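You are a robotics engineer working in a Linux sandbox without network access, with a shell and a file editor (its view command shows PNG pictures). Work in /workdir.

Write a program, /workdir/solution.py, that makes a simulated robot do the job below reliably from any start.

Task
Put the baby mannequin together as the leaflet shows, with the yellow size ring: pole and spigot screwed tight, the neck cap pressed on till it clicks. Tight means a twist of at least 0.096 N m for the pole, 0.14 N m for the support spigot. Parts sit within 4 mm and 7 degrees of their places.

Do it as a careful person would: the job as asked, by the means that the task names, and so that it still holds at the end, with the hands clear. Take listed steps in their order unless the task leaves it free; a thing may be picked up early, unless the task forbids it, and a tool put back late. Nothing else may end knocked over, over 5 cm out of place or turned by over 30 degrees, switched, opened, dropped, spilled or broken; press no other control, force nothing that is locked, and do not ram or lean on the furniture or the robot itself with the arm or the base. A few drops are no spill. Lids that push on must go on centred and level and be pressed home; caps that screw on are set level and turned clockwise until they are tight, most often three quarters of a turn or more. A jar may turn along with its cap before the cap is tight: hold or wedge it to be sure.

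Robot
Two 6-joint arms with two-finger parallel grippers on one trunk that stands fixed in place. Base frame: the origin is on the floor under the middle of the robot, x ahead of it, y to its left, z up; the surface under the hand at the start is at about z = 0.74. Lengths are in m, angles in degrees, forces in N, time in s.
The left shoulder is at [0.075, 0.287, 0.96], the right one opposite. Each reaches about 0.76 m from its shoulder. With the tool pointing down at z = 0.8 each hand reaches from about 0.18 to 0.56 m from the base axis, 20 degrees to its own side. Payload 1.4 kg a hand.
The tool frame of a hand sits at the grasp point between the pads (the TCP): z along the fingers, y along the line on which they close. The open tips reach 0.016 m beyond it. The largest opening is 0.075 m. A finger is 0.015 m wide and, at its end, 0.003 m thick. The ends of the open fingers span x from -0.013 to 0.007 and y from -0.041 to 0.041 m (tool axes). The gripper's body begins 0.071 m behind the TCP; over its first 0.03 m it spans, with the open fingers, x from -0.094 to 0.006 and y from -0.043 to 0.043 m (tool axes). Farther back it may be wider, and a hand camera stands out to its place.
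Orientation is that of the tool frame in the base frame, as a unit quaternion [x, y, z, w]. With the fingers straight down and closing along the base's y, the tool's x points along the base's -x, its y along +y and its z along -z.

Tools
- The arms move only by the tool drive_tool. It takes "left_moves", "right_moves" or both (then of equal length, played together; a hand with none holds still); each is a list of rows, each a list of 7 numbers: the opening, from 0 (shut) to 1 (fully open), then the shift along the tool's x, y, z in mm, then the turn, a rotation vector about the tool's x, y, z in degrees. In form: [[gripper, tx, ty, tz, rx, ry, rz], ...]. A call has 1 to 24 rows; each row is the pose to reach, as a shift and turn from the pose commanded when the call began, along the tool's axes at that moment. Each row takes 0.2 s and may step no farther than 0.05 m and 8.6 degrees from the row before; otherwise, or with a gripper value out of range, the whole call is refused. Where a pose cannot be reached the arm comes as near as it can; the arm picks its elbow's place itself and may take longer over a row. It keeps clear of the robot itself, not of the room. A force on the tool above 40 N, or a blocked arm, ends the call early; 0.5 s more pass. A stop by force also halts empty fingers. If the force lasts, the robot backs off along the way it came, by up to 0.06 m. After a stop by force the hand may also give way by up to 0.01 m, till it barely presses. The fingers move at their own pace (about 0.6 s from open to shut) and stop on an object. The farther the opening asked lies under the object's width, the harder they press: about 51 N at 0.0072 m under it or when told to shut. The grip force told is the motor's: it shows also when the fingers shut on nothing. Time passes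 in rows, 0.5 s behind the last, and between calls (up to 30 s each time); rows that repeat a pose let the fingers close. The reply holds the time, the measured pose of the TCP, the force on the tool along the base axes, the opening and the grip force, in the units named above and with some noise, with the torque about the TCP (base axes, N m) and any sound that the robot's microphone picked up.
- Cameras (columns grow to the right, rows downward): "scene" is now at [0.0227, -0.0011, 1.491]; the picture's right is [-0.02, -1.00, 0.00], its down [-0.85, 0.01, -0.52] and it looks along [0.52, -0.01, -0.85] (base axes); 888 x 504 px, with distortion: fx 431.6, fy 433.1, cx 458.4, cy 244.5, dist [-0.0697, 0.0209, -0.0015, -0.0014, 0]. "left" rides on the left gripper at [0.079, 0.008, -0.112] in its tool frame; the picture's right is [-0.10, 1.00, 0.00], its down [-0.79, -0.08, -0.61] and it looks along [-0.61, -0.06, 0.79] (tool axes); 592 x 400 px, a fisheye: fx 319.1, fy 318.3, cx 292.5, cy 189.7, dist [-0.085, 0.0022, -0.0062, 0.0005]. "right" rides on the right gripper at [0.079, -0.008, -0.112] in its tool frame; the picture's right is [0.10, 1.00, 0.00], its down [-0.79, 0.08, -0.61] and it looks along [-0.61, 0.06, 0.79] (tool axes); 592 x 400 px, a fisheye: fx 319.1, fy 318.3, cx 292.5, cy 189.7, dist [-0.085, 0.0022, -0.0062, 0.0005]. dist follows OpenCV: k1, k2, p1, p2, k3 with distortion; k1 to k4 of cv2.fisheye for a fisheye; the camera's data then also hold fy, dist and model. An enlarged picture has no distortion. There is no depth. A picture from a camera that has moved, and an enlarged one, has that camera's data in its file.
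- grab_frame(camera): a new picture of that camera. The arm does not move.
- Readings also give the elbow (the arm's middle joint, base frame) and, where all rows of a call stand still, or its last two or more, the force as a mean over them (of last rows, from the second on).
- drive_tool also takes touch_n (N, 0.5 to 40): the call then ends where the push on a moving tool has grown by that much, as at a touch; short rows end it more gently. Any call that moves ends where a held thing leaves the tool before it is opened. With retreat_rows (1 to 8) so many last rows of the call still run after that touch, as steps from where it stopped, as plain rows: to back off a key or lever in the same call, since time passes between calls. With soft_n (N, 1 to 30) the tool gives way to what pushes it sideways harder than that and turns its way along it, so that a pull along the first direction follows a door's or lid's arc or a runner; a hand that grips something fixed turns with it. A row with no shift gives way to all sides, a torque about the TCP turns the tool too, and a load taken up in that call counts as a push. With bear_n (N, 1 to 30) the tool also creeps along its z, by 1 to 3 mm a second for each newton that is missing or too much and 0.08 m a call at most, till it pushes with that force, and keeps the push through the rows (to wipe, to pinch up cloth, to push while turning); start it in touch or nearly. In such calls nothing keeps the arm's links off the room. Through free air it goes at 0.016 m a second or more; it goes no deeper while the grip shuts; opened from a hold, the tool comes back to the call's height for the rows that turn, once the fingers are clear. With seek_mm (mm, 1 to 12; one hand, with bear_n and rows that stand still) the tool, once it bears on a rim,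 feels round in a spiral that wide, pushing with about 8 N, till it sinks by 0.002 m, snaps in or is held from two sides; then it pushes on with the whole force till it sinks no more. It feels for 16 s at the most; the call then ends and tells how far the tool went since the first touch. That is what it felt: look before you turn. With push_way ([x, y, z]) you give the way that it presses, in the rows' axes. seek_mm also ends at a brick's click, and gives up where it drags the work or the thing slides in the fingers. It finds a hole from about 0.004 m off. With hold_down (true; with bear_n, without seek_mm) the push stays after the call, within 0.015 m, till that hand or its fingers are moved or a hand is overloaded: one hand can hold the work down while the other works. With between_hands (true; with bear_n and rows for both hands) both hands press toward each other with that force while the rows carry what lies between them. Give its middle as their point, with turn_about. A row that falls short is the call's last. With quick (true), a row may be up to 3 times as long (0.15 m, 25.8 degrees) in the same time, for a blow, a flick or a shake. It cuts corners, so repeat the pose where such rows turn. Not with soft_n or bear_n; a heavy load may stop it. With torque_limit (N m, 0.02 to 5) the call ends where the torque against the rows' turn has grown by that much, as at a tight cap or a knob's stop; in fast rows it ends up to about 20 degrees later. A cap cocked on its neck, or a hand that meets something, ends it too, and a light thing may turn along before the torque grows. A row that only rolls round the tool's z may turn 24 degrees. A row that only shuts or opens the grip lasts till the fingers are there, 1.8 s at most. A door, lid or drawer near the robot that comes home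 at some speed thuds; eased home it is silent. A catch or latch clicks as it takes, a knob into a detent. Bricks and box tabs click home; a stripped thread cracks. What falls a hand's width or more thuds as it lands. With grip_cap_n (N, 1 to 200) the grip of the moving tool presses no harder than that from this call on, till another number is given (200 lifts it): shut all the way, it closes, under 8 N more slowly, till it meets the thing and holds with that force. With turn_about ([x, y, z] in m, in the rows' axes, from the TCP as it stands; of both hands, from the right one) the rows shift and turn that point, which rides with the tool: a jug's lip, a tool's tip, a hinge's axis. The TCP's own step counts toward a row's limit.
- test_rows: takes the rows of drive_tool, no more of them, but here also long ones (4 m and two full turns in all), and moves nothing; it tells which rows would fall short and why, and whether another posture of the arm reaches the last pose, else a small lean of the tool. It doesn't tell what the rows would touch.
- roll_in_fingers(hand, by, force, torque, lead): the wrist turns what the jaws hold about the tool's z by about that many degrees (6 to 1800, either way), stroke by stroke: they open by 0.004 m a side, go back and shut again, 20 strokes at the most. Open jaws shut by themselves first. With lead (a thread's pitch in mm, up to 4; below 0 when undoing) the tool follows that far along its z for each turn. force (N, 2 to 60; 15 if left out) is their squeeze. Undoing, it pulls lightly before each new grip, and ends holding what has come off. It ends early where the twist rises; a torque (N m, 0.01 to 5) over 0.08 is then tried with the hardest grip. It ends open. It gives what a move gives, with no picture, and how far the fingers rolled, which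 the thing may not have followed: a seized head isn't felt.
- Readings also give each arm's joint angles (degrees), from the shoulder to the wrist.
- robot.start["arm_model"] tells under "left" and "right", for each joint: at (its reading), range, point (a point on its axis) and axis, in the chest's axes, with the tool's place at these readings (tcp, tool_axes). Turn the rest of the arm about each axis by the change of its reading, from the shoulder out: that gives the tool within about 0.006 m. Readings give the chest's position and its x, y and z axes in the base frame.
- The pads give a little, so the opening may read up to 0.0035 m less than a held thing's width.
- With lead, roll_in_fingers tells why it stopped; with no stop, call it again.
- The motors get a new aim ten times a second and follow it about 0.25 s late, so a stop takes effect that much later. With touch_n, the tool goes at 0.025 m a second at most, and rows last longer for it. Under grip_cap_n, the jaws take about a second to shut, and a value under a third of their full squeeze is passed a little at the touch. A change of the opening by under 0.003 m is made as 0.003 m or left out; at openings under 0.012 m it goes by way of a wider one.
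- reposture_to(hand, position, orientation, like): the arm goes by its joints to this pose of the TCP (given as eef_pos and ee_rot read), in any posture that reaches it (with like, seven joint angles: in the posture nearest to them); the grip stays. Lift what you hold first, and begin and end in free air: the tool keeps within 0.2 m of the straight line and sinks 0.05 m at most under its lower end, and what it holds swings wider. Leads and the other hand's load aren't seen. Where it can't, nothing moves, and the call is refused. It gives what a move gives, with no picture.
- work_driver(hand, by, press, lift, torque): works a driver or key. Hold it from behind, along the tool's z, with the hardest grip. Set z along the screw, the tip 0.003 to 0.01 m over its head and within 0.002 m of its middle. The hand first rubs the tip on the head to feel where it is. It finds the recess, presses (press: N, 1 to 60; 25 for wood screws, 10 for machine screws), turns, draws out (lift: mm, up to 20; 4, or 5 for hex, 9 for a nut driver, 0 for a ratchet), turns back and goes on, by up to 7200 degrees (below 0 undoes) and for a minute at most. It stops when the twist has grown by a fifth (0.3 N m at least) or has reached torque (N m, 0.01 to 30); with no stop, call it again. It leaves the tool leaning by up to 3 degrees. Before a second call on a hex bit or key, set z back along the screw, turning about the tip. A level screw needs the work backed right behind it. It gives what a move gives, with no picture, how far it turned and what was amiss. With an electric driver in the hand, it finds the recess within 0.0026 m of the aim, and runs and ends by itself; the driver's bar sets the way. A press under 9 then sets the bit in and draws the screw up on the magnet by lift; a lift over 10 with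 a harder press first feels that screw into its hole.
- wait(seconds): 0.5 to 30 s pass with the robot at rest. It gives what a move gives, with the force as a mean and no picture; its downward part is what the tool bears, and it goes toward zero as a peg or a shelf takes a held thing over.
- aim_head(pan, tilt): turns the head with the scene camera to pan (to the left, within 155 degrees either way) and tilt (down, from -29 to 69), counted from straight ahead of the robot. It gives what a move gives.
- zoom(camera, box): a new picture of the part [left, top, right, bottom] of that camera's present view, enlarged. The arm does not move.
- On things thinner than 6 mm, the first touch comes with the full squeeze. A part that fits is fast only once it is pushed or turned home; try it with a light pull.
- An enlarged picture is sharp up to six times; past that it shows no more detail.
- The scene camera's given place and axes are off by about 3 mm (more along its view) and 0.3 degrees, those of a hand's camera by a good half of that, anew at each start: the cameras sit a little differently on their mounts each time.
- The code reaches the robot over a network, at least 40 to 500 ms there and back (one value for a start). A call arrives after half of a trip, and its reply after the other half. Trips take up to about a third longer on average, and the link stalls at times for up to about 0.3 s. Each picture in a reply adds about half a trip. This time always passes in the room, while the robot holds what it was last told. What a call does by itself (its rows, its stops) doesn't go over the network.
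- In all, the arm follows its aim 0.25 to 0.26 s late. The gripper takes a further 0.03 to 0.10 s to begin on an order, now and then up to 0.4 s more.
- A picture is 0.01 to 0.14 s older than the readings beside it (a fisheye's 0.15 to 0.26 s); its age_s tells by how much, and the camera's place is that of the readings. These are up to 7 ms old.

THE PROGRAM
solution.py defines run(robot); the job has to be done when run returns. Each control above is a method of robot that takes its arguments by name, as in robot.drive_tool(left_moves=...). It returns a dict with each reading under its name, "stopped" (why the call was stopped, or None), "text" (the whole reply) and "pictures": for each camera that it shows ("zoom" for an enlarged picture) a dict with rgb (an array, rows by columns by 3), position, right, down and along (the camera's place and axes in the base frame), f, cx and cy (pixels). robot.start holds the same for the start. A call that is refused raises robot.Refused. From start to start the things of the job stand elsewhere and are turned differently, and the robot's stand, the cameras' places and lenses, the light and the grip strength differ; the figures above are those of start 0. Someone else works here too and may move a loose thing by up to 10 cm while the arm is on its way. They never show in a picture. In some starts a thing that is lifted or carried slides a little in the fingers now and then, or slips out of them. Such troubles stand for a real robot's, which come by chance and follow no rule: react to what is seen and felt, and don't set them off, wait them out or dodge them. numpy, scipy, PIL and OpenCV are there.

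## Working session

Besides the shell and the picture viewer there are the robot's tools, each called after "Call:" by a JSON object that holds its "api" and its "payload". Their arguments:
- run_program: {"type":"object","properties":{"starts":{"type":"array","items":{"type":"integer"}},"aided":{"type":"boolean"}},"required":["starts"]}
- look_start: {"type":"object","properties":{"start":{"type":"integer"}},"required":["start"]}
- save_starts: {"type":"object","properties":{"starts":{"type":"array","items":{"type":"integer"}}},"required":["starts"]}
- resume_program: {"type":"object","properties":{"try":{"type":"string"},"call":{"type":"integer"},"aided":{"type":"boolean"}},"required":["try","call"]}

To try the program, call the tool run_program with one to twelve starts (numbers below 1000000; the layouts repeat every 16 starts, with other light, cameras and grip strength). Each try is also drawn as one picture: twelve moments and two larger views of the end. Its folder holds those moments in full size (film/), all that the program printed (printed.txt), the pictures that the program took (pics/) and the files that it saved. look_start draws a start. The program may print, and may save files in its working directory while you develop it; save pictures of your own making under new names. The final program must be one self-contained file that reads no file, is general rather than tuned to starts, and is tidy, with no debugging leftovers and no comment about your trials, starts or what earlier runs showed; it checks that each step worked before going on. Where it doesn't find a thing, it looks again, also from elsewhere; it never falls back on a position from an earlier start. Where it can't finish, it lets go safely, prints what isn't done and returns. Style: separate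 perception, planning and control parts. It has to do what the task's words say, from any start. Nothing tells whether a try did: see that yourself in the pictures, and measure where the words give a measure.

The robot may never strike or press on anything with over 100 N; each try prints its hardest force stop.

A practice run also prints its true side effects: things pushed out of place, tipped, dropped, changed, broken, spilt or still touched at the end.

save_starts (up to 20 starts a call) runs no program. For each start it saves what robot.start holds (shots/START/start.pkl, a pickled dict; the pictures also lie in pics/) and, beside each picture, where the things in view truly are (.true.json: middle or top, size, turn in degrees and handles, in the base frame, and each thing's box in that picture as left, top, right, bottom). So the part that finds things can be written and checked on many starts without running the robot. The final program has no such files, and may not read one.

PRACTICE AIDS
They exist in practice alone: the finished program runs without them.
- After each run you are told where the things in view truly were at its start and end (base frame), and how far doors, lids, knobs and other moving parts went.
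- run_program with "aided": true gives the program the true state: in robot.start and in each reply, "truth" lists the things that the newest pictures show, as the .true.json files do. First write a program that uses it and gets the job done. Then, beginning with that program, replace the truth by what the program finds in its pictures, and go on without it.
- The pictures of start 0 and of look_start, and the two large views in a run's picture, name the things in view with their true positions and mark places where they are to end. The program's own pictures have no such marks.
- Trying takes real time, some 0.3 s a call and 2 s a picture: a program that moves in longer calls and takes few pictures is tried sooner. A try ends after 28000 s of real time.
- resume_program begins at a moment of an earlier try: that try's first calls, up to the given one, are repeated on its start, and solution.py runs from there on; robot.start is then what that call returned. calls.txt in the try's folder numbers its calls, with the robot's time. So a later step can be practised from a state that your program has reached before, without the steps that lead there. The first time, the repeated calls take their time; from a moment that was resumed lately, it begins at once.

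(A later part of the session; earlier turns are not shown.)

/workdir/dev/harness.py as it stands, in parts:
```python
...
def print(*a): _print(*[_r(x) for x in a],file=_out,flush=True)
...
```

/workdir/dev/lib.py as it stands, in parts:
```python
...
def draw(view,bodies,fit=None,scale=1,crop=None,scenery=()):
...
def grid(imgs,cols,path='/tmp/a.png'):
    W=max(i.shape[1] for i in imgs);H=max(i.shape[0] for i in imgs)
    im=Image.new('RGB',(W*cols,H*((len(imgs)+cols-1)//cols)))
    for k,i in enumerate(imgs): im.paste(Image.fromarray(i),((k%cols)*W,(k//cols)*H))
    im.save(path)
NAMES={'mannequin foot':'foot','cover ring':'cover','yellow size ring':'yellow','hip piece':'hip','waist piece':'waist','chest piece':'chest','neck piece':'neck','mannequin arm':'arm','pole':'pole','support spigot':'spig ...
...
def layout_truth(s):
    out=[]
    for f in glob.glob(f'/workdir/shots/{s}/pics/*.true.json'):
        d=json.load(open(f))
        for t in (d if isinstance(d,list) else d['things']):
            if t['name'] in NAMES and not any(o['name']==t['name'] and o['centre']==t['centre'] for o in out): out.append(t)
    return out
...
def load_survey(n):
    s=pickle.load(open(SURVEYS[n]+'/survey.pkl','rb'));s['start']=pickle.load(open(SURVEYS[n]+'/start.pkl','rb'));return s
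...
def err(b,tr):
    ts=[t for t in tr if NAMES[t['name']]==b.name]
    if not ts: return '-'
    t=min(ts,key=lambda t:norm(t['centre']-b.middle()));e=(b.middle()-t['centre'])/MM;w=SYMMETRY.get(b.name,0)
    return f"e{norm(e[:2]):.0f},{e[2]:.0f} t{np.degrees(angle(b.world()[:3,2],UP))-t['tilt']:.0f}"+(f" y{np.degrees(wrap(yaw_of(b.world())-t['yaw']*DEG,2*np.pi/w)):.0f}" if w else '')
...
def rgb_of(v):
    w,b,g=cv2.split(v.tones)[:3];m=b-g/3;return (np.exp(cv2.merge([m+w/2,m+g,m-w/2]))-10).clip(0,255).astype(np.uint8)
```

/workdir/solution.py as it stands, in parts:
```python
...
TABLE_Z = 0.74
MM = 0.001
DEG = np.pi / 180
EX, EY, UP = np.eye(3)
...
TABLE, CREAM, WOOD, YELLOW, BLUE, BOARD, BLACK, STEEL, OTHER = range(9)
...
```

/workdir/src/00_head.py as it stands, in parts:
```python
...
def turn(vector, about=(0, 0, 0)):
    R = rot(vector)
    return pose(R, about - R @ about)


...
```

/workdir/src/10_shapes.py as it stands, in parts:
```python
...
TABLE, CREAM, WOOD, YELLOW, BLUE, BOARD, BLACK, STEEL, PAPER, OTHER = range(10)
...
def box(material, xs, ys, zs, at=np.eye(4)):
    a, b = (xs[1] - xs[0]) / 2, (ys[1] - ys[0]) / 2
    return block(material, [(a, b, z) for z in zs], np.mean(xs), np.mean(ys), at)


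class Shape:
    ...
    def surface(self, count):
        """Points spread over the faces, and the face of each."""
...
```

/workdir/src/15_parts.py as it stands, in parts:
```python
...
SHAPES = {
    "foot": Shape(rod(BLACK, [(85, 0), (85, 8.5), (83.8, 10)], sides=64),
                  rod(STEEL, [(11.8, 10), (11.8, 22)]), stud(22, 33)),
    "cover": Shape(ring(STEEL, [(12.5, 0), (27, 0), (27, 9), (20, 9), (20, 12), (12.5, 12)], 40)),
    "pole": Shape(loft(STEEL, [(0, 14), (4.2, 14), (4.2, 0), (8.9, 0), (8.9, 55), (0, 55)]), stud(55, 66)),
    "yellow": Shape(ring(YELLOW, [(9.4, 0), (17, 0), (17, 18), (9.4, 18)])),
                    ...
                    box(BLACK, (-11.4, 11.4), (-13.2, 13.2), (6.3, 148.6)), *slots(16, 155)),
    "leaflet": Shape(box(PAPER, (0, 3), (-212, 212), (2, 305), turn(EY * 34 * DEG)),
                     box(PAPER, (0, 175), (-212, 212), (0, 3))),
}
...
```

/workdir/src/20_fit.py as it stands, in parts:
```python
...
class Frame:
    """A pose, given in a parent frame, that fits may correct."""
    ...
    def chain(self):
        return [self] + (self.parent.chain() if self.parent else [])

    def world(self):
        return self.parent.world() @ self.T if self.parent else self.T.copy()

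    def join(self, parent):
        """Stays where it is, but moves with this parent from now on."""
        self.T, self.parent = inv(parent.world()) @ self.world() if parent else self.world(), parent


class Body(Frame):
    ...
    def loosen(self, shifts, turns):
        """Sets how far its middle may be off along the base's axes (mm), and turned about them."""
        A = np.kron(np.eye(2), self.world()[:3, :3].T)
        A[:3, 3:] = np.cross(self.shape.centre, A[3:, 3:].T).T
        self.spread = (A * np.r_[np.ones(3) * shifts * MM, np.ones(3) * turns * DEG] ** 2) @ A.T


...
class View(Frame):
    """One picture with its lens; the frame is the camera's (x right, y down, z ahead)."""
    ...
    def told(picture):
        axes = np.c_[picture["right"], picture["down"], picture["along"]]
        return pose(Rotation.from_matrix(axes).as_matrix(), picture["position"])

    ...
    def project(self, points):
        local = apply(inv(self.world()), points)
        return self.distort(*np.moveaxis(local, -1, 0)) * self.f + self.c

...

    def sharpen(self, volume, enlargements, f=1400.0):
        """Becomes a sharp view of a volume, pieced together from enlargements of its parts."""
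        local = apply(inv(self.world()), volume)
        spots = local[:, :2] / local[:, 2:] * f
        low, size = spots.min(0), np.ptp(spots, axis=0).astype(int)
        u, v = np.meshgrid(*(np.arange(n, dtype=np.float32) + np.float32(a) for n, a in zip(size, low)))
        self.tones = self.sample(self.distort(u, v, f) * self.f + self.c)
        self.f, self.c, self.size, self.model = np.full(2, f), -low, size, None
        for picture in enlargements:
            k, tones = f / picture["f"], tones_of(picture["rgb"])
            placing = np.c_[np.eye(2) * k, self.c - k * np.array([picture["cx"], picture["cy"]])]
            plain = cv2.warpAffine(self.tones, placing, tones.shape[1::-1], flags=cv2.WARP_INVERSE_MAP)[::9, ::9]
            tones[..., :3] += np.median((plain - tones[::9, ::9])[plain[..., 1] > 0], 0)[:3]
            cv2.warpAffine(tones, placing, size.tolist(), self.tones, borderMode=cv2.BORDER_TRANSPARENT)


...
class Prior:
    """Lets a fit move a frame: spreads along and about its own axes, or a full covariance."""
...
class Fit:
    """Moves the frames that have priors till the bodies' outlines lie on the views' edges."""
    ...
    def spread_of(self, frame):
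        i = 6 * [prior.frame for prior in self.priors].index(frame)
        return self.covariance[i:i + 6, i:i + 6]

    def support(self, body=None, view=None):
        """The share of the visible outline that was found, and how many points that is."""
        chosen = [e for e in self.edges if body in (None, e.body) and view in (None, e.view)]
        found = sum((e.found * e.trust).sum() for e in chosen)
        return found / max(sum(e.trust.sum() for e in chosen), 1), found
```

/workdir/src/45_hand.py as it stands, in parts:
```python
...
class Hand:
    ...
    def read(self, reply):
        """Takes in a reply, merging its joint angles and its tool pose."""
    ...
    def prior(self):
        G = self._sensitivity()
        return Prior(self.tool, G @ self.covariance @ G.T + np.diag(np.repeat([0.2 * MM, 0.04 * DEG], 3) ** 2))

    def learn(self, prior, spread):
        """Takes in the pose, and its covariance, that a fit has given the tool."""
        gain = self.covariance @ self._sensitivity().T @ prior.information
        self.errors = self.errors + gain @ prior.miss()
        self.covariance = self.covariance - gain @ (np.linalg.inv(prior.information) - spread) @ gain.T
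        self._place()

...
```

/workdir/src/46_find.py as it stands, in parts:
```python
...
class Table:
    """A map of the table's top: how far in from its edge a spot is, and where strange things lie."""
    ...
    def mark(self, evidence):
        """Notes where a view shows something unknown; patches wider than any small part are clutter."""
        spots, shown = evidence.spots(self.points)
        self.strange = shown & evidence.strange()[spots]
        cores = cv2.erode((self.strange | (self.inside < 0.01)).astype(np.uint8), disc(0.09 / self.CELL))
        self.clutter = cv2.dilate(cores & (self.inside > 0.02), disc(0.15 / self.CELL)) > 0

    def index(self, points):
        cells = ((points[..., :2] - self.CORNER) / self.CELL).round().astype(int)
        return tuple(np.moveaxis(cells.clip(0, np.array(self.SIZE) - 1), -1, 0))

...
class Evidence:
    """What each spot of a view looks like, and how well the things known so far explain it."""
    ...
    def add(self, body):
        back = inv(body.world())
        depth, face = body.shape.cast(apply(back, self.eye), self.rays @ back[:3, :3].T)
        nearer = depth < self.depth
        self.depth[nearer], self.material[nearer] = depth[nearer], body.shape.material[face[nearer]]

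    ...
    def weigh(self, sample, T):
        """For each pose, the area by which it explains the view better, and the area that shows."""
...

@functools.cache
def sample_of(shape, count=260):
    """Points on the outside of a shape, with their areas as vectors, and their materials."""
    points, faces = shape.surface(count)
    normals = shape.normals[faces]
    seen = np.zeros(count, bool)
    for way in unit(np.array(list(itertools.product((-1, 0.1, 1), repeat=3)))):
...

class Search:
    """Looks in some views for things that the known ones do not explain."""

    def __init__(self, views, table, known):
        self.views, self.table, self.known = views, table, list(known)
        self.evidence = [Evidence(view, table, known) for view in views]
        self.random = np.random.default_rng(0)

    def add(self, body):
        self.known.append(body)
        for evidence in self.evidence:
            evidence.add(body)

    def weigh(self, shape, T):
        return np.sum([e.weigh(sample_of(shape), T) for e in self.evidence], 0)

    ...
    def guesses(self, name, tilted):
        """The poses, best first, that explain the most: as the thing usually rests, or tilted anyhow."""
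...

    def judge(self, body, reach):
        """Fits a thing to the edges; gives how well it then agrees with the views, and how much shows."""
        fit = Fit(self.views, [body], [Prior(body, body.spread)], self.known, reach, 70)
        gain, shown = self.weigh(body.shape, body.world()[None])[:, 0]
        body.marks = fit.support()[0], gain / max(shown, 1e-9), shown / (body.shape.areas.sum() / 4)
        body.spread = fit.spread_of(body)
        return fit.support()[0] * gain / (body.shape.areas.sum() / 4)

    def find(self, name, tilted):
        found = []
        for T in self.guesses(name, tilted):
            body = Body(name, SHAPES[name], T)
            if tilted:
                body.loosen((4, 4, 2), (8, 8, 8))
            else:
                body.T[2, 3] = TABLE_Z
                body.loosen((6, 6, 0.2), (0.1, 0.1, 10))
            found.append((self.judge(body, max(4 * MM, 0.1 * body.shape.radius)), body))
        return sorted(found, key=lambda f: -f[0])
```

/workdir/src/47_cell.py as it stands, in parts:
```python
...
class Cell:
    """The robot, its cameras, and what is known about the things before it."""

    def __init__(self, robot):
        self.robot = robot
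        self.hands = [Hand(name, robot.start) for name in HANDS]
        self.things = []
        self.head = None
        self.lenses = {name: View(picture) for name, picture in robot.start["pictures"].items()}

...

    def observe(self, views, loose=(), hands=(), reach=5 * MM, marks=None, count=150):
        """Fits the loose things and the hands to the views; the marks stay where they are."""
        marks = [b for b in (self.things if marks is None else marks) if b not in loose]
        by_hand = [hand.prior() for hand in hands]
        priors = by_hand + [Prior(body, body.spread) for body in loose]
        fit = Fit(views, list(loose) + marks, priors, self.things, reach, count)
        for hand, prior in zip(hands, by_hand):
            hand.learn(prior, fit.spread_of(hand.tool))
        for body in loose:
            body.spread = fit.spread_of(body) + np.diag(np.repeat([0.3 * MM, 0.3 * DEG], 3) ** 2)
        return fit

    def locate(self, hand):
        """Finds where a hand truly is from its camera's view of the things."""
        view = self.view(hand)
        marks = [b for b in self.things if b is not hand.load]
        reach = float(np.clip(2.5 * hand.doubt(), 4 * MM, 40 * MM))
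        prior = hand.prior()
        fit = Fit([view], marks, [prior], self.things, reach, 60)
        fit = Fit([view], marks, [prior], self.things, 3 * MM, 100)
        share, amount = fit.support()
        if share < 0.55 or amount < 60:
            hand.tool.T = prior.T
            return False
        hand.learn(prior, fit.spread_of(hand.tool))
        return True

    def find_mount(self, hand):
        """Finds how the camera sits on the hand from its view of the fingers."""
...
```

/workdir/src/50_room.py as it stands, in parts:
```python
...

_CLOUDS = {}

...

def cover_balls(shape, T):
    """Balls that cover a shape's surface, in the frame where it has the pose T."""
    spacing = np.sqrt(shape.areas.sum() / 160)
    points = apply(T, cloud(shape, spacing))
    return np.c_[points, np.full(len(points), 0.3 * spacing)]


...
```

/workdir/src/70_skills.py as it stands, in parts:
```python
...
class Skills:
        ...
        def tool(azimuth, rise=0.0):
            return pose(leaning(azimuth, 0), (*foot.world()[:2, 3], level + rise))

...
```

View /tmp/a.png

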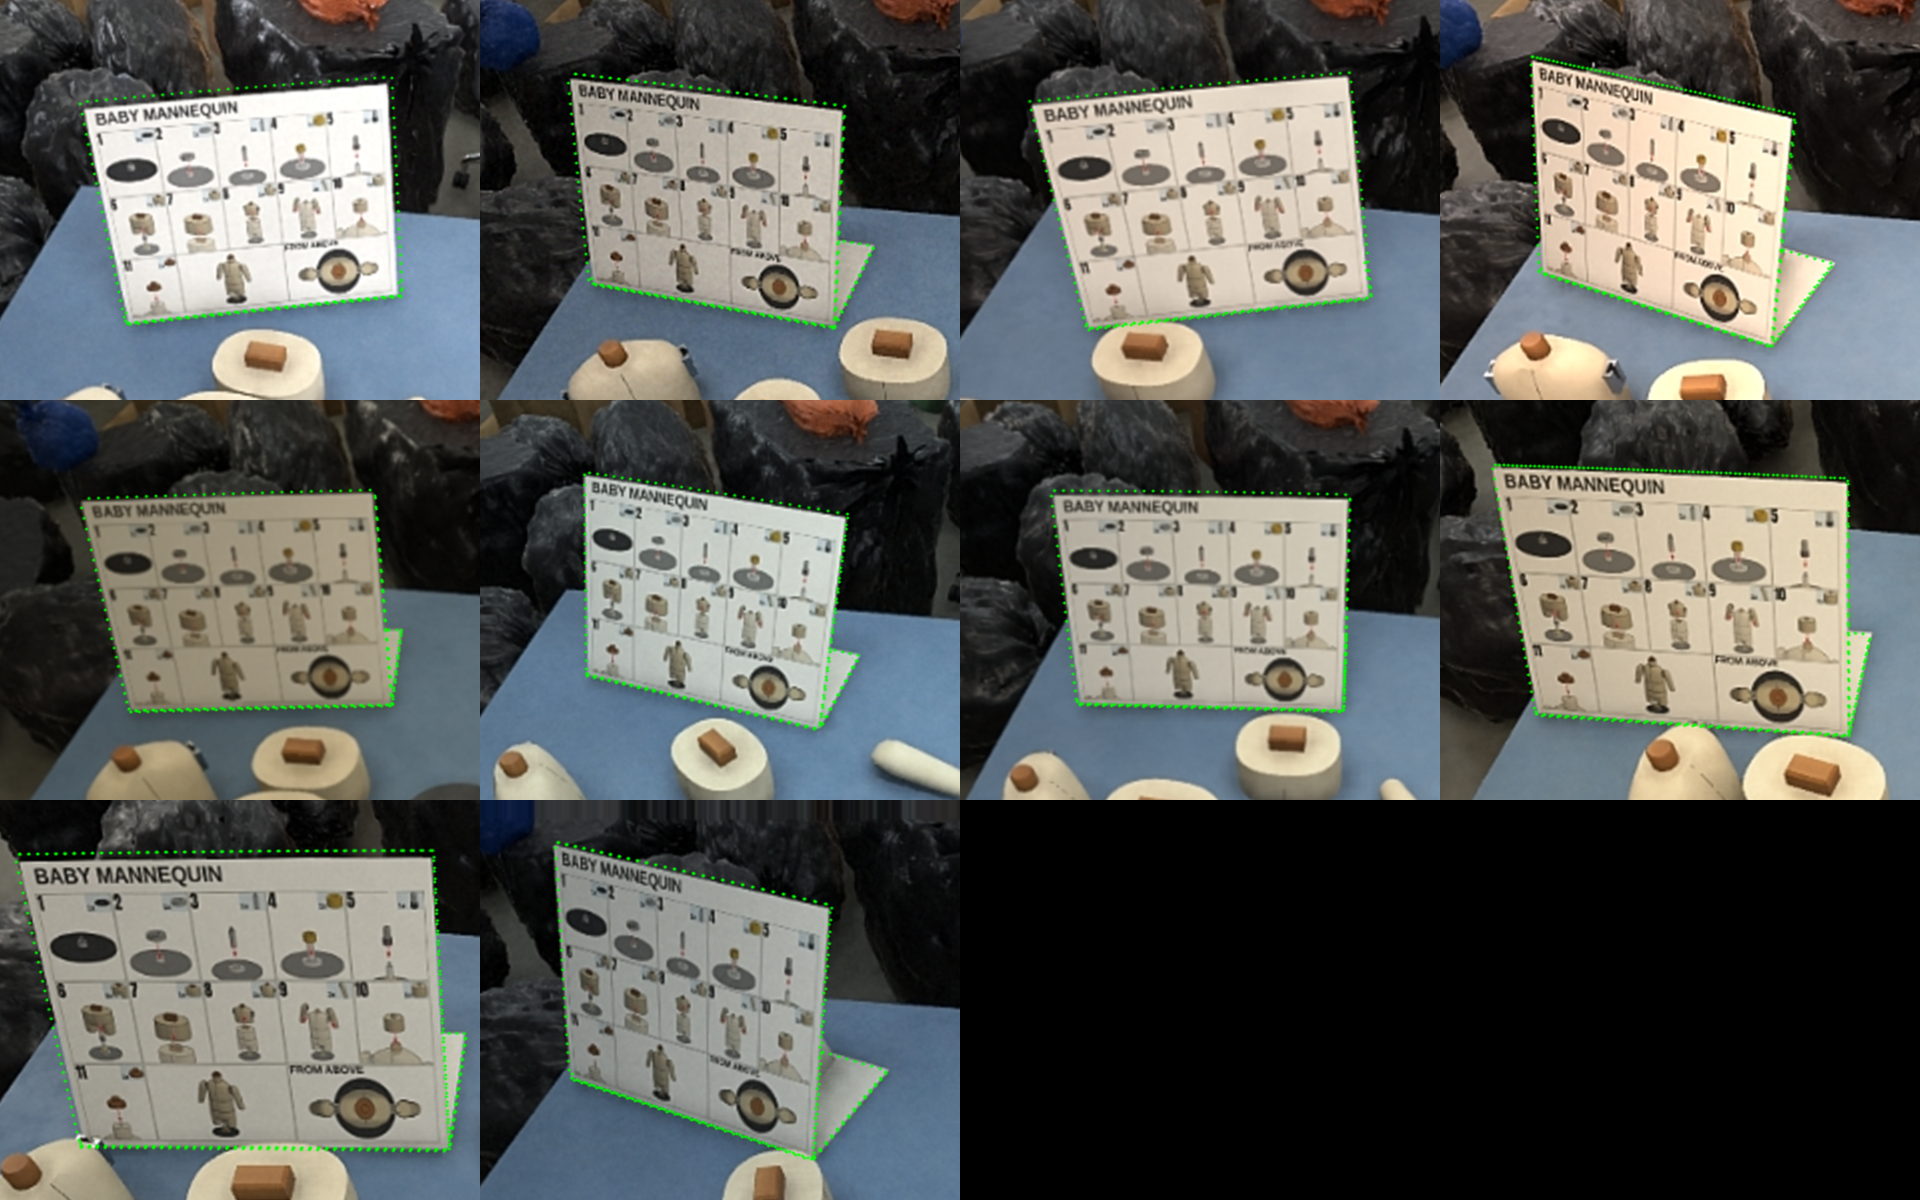

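```bash
cd /workdir && export OMP_NUM_THREADS=1 OPENBLAS_NUM_THREADS=1 && python - <<'E'
p='src/15_parts.py';s=open(p).read()
s=s.replace("(-212, 212), (2, 305), turn(EY * 34 * DEG)","(-213, 213), (2, 306), turn(EY * 31 * DEG)").replace("box(PAPER, (0, 175), (-212, 212), (0, 3))","box(PAPER, (0, 190), (-213, 213), (0, 3))")
open(p,'w').write(s)
p='src/50_room.py';s=open(p).read()
i=s.index('_CLOUDS = {}');j=s.index('def cover_balls');s=s[:i]+s[j:];open(p,'w').write(s)
p='src/10_shapes.py';s=open(p).read()
s+='''

@functools.cache
def cloud(shape, spacing=2.5 * MM):
    return shape.surface(min(int(shape.areas.sum() / spacing ** 2), 20000))[0]
''';open(p,'w').write(s)
p='src/20_fit.py';s=open(p).read()
s=s.replace('''    def sharpen(self''','''    def freeze(self):
        """Stays true to the moment it was taken, wherever the hands go."""
        self.join(None)
        self.screens = [Body(b.name, b.shape, b.world()) for b in self.screens]
        return self

    def sharpen(self''');open(p,'w').write(s)
p='src/46_find.py';s=open(p).read()
i=s.index('    def judge(self');s=s[:i]+'''    def judge(self, body, reach):
        """Fits a thing to the edges, and tells how well it then agrees with the views."""
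        fit = Fit(self.views, [body], [Prior(body, body.spread)], self.known, reach, 70)
        gain, shown = self.weigh(body.shape, body.world()[None])[:, 0]
        body.marks = fit.support()[0], gain / max(shown, 1e-9), shown / (body.shape.areas.sum() / 4)
        body.spread = fit.spread_of(body) + FLOOR
        return fit.support()[0] ** 2 * gain / (max(shown, 1e-9) * body.shape.areas.sum() / 4) ** 0.5

    def options(self, name, tilted):
        found = []
        for T in self.guesses(name, tilted):
            body = Body(name, SHAPES[name], T)
            if tilted:
                body.loosen((4, 4, 2), 8)
            else:
                body.T[2, 3] = TABLE_Z
                body.loosen((6, 6, 0.2), (0.1, 0.1, 10))
            found.append((self.judge(body, max(4 * MM, 0.1 * body.shape.radius)), body))
        return sorted(found, key=lambda f: -f[0])

    def find(self, name):
        found = self.options(name, name in LYING)
        if found:
            found[0][1].others=found
            self.add(found[0][1])
            return found[0][1]
'''
s=s.replace("class Search:",'''LYING = ("arm", "pole", "spigot")
FLOOR = np.diag(np.repeat([0.3 * MM, 0.3 * DEG], 3) ** 2)


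class Search:''')
open(p,'w').write(s)
p='src/47_cell.py';s=open(p).read()
s=s.replace("self.head = None","self.head = self.table = None")
s=s.replace('''    def observe(self''','''    def overview(self):
        """A sharp view of the whole workplace by the head's camera."""
        view = self.view()
        pixels = view.project(self.WORKPLACE)
        size = (view.size * view.f[0] / 1500).astype(int)
        low, high = np.maximum(pixels.min(0), 0), np.minimum(pixels.max(0), view.size) - size
        corners = [np.linspace(a, b, int((b - a) / (0.85 * n)) + 2).astype(int) for a, b, n in zip(low, high, size)]
        view.sharpen(self.WORKPLACE, [self.robot.zoom(camera="scene", box=np.r_[c, c + size].tolist())["pictures"]["zoom"]
                                      for c in itertools.product(*corners)])
        return view

    def survey(self):
        """Maps the table, finds the things on it, and from their sizes how the head's camera sits."""
        self.head = Frame(View.told(self.robot.grab_frame(camera="scene")["pictures"]["scene"]))
        self.table, view = Table(self.view()), self.overview()
        search = Search([view], self.table, [])
        for name in self.LARGE:
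            search.find(name)
        self.things, marks = search.known, search.known[1:]
        for body in marks:
            body.loosen((10, 10, 0.05), (0.02, 0.02, 3))
        priors = [Prior(self.head, np.r_[4 * MM, 4 * MM, 8 * MM, np.full(3, 0.35 * DEG)])]
        Fit([view], marks, priors + [Prior(b, b.spread) for b in marks], self.things, 4 * MM)
        for body in marks:
            body.loosen((0.5, 0.5, 0.2), (0.2, 0.2, 0.5))
        self.table.mark(Evidence(view, self.table, self.things))
        self.seek([view], self.SMALL)
        return view.freeze()

    def seek(self, views, names):
        """Finds things of these names, one for each, that the views show and that are not known yet."""
        search = Search(views, self.table, self.things)
        for name in names:
            search.find(name)
        self.things = search.known

    def observe(self''')
s=s.replace('''    def __init__(self, robot):''','''    WORKPLACE = np.array(list(itertools.product((0.24, 0.85), (-0.58, 0.7), (TABLE_Z, 0.88))))
    LARGE = ("leaflet", "hip", "waist", "chest", "foot", "holder", "board")
    SMALL = ("arm", "arm", "neck", "cap", "yellow", "blue", "cover", "spigot", "pole")

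    def __init__(self, robot):''')
s=s.replace('''        view = self.view(hand)
        marks = [b for b in self.things if b is not hand.load]
''','''        view = self.view(hand)
        marks = self.marks()
''').replace('''            hand.tool.T = prior.T
            return False
        hand.learn(prior, fit.spread_of(hand.tool))
        return True''','''            hand.tool.T = prior.T
            return None
        hand.learn(prior, fit.spread_of(hand.tool))
        return view.freeze()''').replace('''    def observe(self''','''    def marks(self):
        """The things that stand firm at well-known places."""
        return [b for b in self.things if b.name not in LYING + ("leaflet",)
                and not any(hand.tool in b.chain() for hand in self.hands)]

    def observe(self''')
open(p,'w').write(s)
E
cat >> dev/lib.py <<'E'
class Replay:
    def __init__(s,d): s.d=d;s.start=d['start'];s.pic={'scene':d['frame']}
    def grab_frame(s,camera): return s.pic[camera]
def offline_survey(n,hands=True):
    s=load_survey(n);r=Replay(s);c=Cell(r)
    for h in c.hands: h.read(s['parked'])
    def overview():
        v=c.view();v.sharpen(c.WORKPLACE,[t['pictures']['zoom'] for t in s['tiles']]);v.rgb=rgb_of(v);return v
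    c.overview=overview;views=[c.survey()];c.first=list(c.things)
    if hands:
        for h in c.hands:
            mounted=False
            for name,reading,f in s['hands']:
                if name!=h.name: continue
                for x in c.hands: x.read(reading)
                r.pic[name]=f;mounted=mounted or c.find_mount(h);v=c.locate(h)
                if v: v.rgb=f['pictures'][name]['rgb'];views.append(v)
            for x in c.hands: x.read(s['parked'])
    return c,views
def brief(bodies,tr,every=False):
    msg=''
    for b in bodies:
        e=err(b,tr);nums=[abs(float(x)) for x in __import__('re').findall(r'-?\d+',e)]
        if every or b.name in LYING or b.marks[0]<.6 or b.marks[1]<.4 or (nums and (nums[0]>12 or max(nums[1:])>3)): msg+=f' | {b.name} {" ".join(str(int(100*m)) for m in b.marks)} {e}'
    return msg+f' ({len(bodies)})'
E
cat > /tmp/a.py <<'E'
exec(open('/workdir/dev/lib.py').read())
for n in map(int,sys.argv[1:]):
    tr=layout_truth(n%16);t0=time.time();c,views=offline_survey(n)
    print(n,len(views),brief(c.things,tr),round(time.time()-t0),flush=True)
    c.things=[b for b in c.things if b.name not in LYING];c.seek(views,['arm','arm','spigot','pole'])
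    print('    ',brief(c.things[-4:],tr),round(time.time()-t0),flush=True)
    pickle.dump([(b.name,b.T) for b in c.things],open(f'/tmp/known{n}.pkl','wb'))
E
python /tmp/a.py 32 33 34 35 36 37 38 39 > /tmp/o1 & python /tmp/a.py 40 41 42 43 44 45 46 47 > /tmp/o2; wait; cat /tmp/o1 /tmp/o2
```

```text
32 9  | hip 44 88 79 e5,0 t0 y-0 | chest 50 77 89 e6,-1 t0 y-0 | foot 59 85 159 e6,0 t0 | arm 87 91 108 e6,-0 t1 y-2 | arm 85 87 100 e6,1 t-1 y-2 | spigot 79 66 87 e7,2 t-1 | pole 83 59 107 e8,1 t5 (16) 18
      | arm 84 89 634 e6,-0 t1 y10 | arm 82 84 444 e6,1 t-1 y-2 | spigot 74 54 530 e4,-1 t-1 | pole 74 61 605 e6,-1 t1 (4) 53
33 9  | leaflet 51 48 113 - | arm 72 93 94 e2,-0 t0 y-1 | arm 78 97 59 e7,-9 t4 y61 | spigot 65 65 90 e3,6 t21 | pole 70 73 91 e13,24 t-70 (16) 17
      | arm 77 84 608 e2,1 t0 y-1 | arm 78 83 366 e2,0 t2 y-51 | spigot 77 47 547 e3,-1 t1 | pole 59 60 699 e4,-1 t-1 (4) 54
34 9  | holder 53 62 102 e0,0 t0 y-0 | arm 84 72 115 e1,1 t-0 y-2 | arm 81 78 64 e4,-3 t5 y32 | spigot 80 66 92 e3,3 t1 | pole 83 53 105 e4,7 t-5 (16) 17
      | arm 78 75 585 e1,0 t-2 y-2 | arm 81 77 474 e1,-0 t2 y-12 | spigot 80 52 452 e2,-0 t-1 | pole 76 56 518 e0,1 t-1 (4) 53
35 9  | arm 85 90 108 e8,1 t-1 y-6 | arm 52 79 43 e25,-16 t106 y-47 | spigot 78 66 92 e7,1 t-1 | pole 84 43 107 e6,3 t1 (16) 16
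      | arm 79 85 687 e8,1 t-1 y-3 | arm 69 60 257 e8,-1 t1 y7 | spigot 77 60 551 e7,-1 t-1 | pole 74 23 569 e7,-0 t1 (4) 50
36 9  | leaflet 59 46 107 - | arm 80 88 115 e6,2 t1 y17 | arm 80 89 105 e6,-2 t-10 y8 | cover 71 39 119 e7,0 t0 | spigot 82 56 93 e7,0 t-0 | pole 78 60 108 e5,0 t-1 (16) 18
      | arm 82 83 658 e6,0 t0 y15 | arm 80 87 655 e6,0 t-0 y-1 | spigot 80 49 600 e7,-0 t-0 | pole 75 60 491 e5,1 t1 (4) 52
37 9  | leaflet 52 57 102 - | arm 85 89 116 e2,-1 t1 y3 | arm 86 89 111 e2,1 t-1 y8 | spigot 69 68 87 e1,3 t-2 | pole 68 72 75 e8,18 t-68 (16) 17
      | arm 83 86 676 e3,-0 t-0 y5 | arm 81 83 515 e1,-0 t0 y-5 | spigot 76 51 510 e3,-1 t-2 | pole 68 45 588 e3,2 t0 (4) 54
38 9  | leaflet 51 52 102 - | arm 85 83 106 e3,2 t-1 y-1 | arm 80 85 70 e1,1 t1 y-1 | spigot 79 40 89 e5,6 t12 | pole 83 40 108 e5,3 t10 (16) 18
      | arm 79 84 460 e0,-0 t1 y-1 | arm 83 85 511 e3,1 t-1 y-2 | spigot 76 27 501 e2,-0 t-1 | pole 65 52 602 e4,3 t6 (4) 55
39 9  | arm 81 81 122 e4,3 t-1 y-1 | arm 72 87 90 e4,3 t2 y-0 | spigot 83 69 91 e3,2 t-1 | pole 78 65 109 e4,4 t10 (16) 17
      | arm 76 81 700 e6,-0 t-1 y-2 | arm 78 85 496 e4,1 t-0 y-1 | spigot 79 66 649 e4,-1 t0 | pole 76 56 483 e4,-0 t0 (4) 54
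40 9  | leaflet 45 65 116 - | holder 55 48 99 e4,1 t0 y0 | arm 85 68 119 e2,1 t1 y-4 | arm 45 87 42 e248,-5 t50 y-10 | neck 47 37 54 e397,1 t0 | spigot 74 60 95 e4,3 t-3 | pole 67 56 85 e9,7 t-19 (16) 19
      | arm 82 72 698 e4,0 t1 y9 | arm 65 21 49 e650,-40 t96 y85 | spigot 78 47 442 e4,-1 t-2 | pole 64 45 681 e1,4 t2 (4) 55
41 9  | arm 82 84 116 e12,-2 t2 y-27 | arm 83 79 96 e10,-2 t2 y-1 | spigot 78 66 94 e9,1 t-1 | pole 84 60 108 e8,3 t-0 (16) 17
      | arm 80 80 566 e11,-0 t1 y-4 | arm 76 77 514 e10,0 t-1 y-1 | spigot 74 62 545 e10,-1 t1 | pole 70 58 609 e8,2 t-4 (4) 52
42 9  | chest 42 69 82 e3,-0 t0 y-4 | arm 74 87 118 e9,-0 t0 y-0 | arm 86 91 103 e5,3 t-1 y2 | spigot 68 51 90 e6,2 t-4 | pole 61 45 92 e6,6 t15 (16) 17
      | arm 74 71 651 e9,-1 t-4 y10 | arm 78 73 494 e7,1 t-0 y1 | spigot 76 41 480 e8,-0 t0 | pole 74 41 526 e8,-1 t-0 (4) 54
43 9  | leaflet 71 26 143 - | arm 80 89 99 e4,0 t-1 y-1 | arm 79 87 102 e2,1 t-1 y2 | spigot 78 65 88 e4,3 t1 | pole 24 55 109 e460,13 t10 (16) 16
      | arm 74 84 626 e2,2 t-1 y3 | arm 79 86 514 e4,0 t-1 y-1 | spigot 76 52 456 e5,-1 t0 | pole 8 23 688 e447,12 t-0 (4) 50
44 9  | leaflet 57 56 92 - | arm 71 82 106 e4,6 t2 y2 | arm 72 91 93 e7,-3 t8 y-6 | spigot 80 61 93 e3,5 t-1 | pole 58 70 47 e16,4 t-10 (16) 17
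      | arm 73 86 581 e5,0 t-0 y-2 | arm 73 84 501 e5,1 t-1 y2 | spigot 77 62 520 e5,-1 t-0 | pole 57 53 309 e5,7 t18 (4) 52
45 9  | leaflet 22 78 95 - | arm 86 88 115 e6,-1 t1 y-2 | arm 83 76 103 e7,-1 t1 y21 | spigot 35 47 89 e526,-3 t-38 | pole 39 63 109 e489,11 t34 (16) 17
      | arm 80 84 551 e6,-0 t0 y-9 | arm 75 69 469 e5,0 t1 y19 | spigot 73 42 616 e5,-1 t-1 | pole 66 56 681 e3,1 t-1 (4) 54
46 9  | leaflet 25 62 142 - | arm 85 79 105 e3,-2 t1 y3 | arm 65 45 77 e5,4 t0 y1 | spigot 73 60 90 e4,2 t1 | pole 66 47 102 e10,20 t-43 (16) 18
      | arm 82 78 640 e3,-0 t1 y14 | arm 63 54 563 e4,-1 t-1 y-2 | spigot 73 54 299 e3,-2 t-2 | pole 65 41 530 e4,-0 t0 (4) 56
47 9  | arm 85 93 102 e1,2 t1 y-27 | arm 79 89 94 e2,-1 t2 y-3 | spigot 74 86 93 e1,1 t-1 | pole 29 57 109 e434,13 t-7 (16) 17
      | arm 81 87 625 e1,0 t2 y-27 | arm 77 86 563 e2,-0 t1 y-3 | spigot 76 77 439 e1,-1 t-2 | pole 75 50 536 e1,1 t1 (4) 52
```

```bash
cd /workdir && export OMP_NUM_THREADS=1 OPENBLAS_NUM_THREADS=1 && cat > /tmp/b.py <<'E'
exec(open('/workdir/dev/lib.py').read())
ims=[]
for n in map(int,sys.argv[1:]):
    c,views=offline_survey(n,False);v=views[0];im=draw(v,c.things)
    e=Evidence(v,c.table,c.things);m=cv2.resize(((e.material==OTHER)).reshape(e.size[::-1]).astype(np.uint8),None,fx=3,fy=3,interpolation=0)>0
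    im[:m.shape[0],:m.shape[1]][m]//=2
    ims.append(cv2.resize(im[:,200:2700],None,fx=.4,fy=.4,interpolation=cv2.INTER_AREA))
    print(n,[(NAMES[t['name']],t['centre']) for t in layout_truth(n%16) if NAMES[t['name']] in('pole','arm','neck')])
grid(ims,2)
E
python /tmp/b.py 40 43 45 46 47 32
```

```text
40 [('neck', [0.416, -0.431, 0.761]), ('arm', [0.697, -0.265, 0.812]), ('arm', [0.578, -0.236, 0.808]), ('pole', [0.518, -0.102, 0.749])]
43 [('neck', [0.464, -0.352, 0.761]), ('arm', [0.603, -0.13, 0.763]), ('arm', [0.449, -0.072, 0.763]), ('pole', [0.66, -0.271, 0.749])]
45 [('neck', [0.409, -0.219, 0.761]), ('arm', [0.692, -0.309, 0.762]), ('arm', [0.702, 0.04, 0.762]), ('pole', [0.385, 0.003, 0.749])]
46 [('neck', [0.379, -0.199, 0.761]), ('arm', [0.687, -0.184, 0.761]), ('arm', [0.551, -0.037, 0.766]), ('pole', [0.317, -0.167, 0.749])]
47 [('neck', [0.451, -0.426, 0.761]), ('arm', [0.565, -0.031, 0.762]), ('arm', [0.475, -0.285, 0.761]), ('pole', [0.528, -0.393, 0.749])]
32 [('neck', [0.362, -0.368, 0.761]), ('arm', [0.601, -0.433, 0.763]), ('arm', [0.546, 0.045, 0.762]), ('pole', [0.419, -0.164, 0.749])]
```

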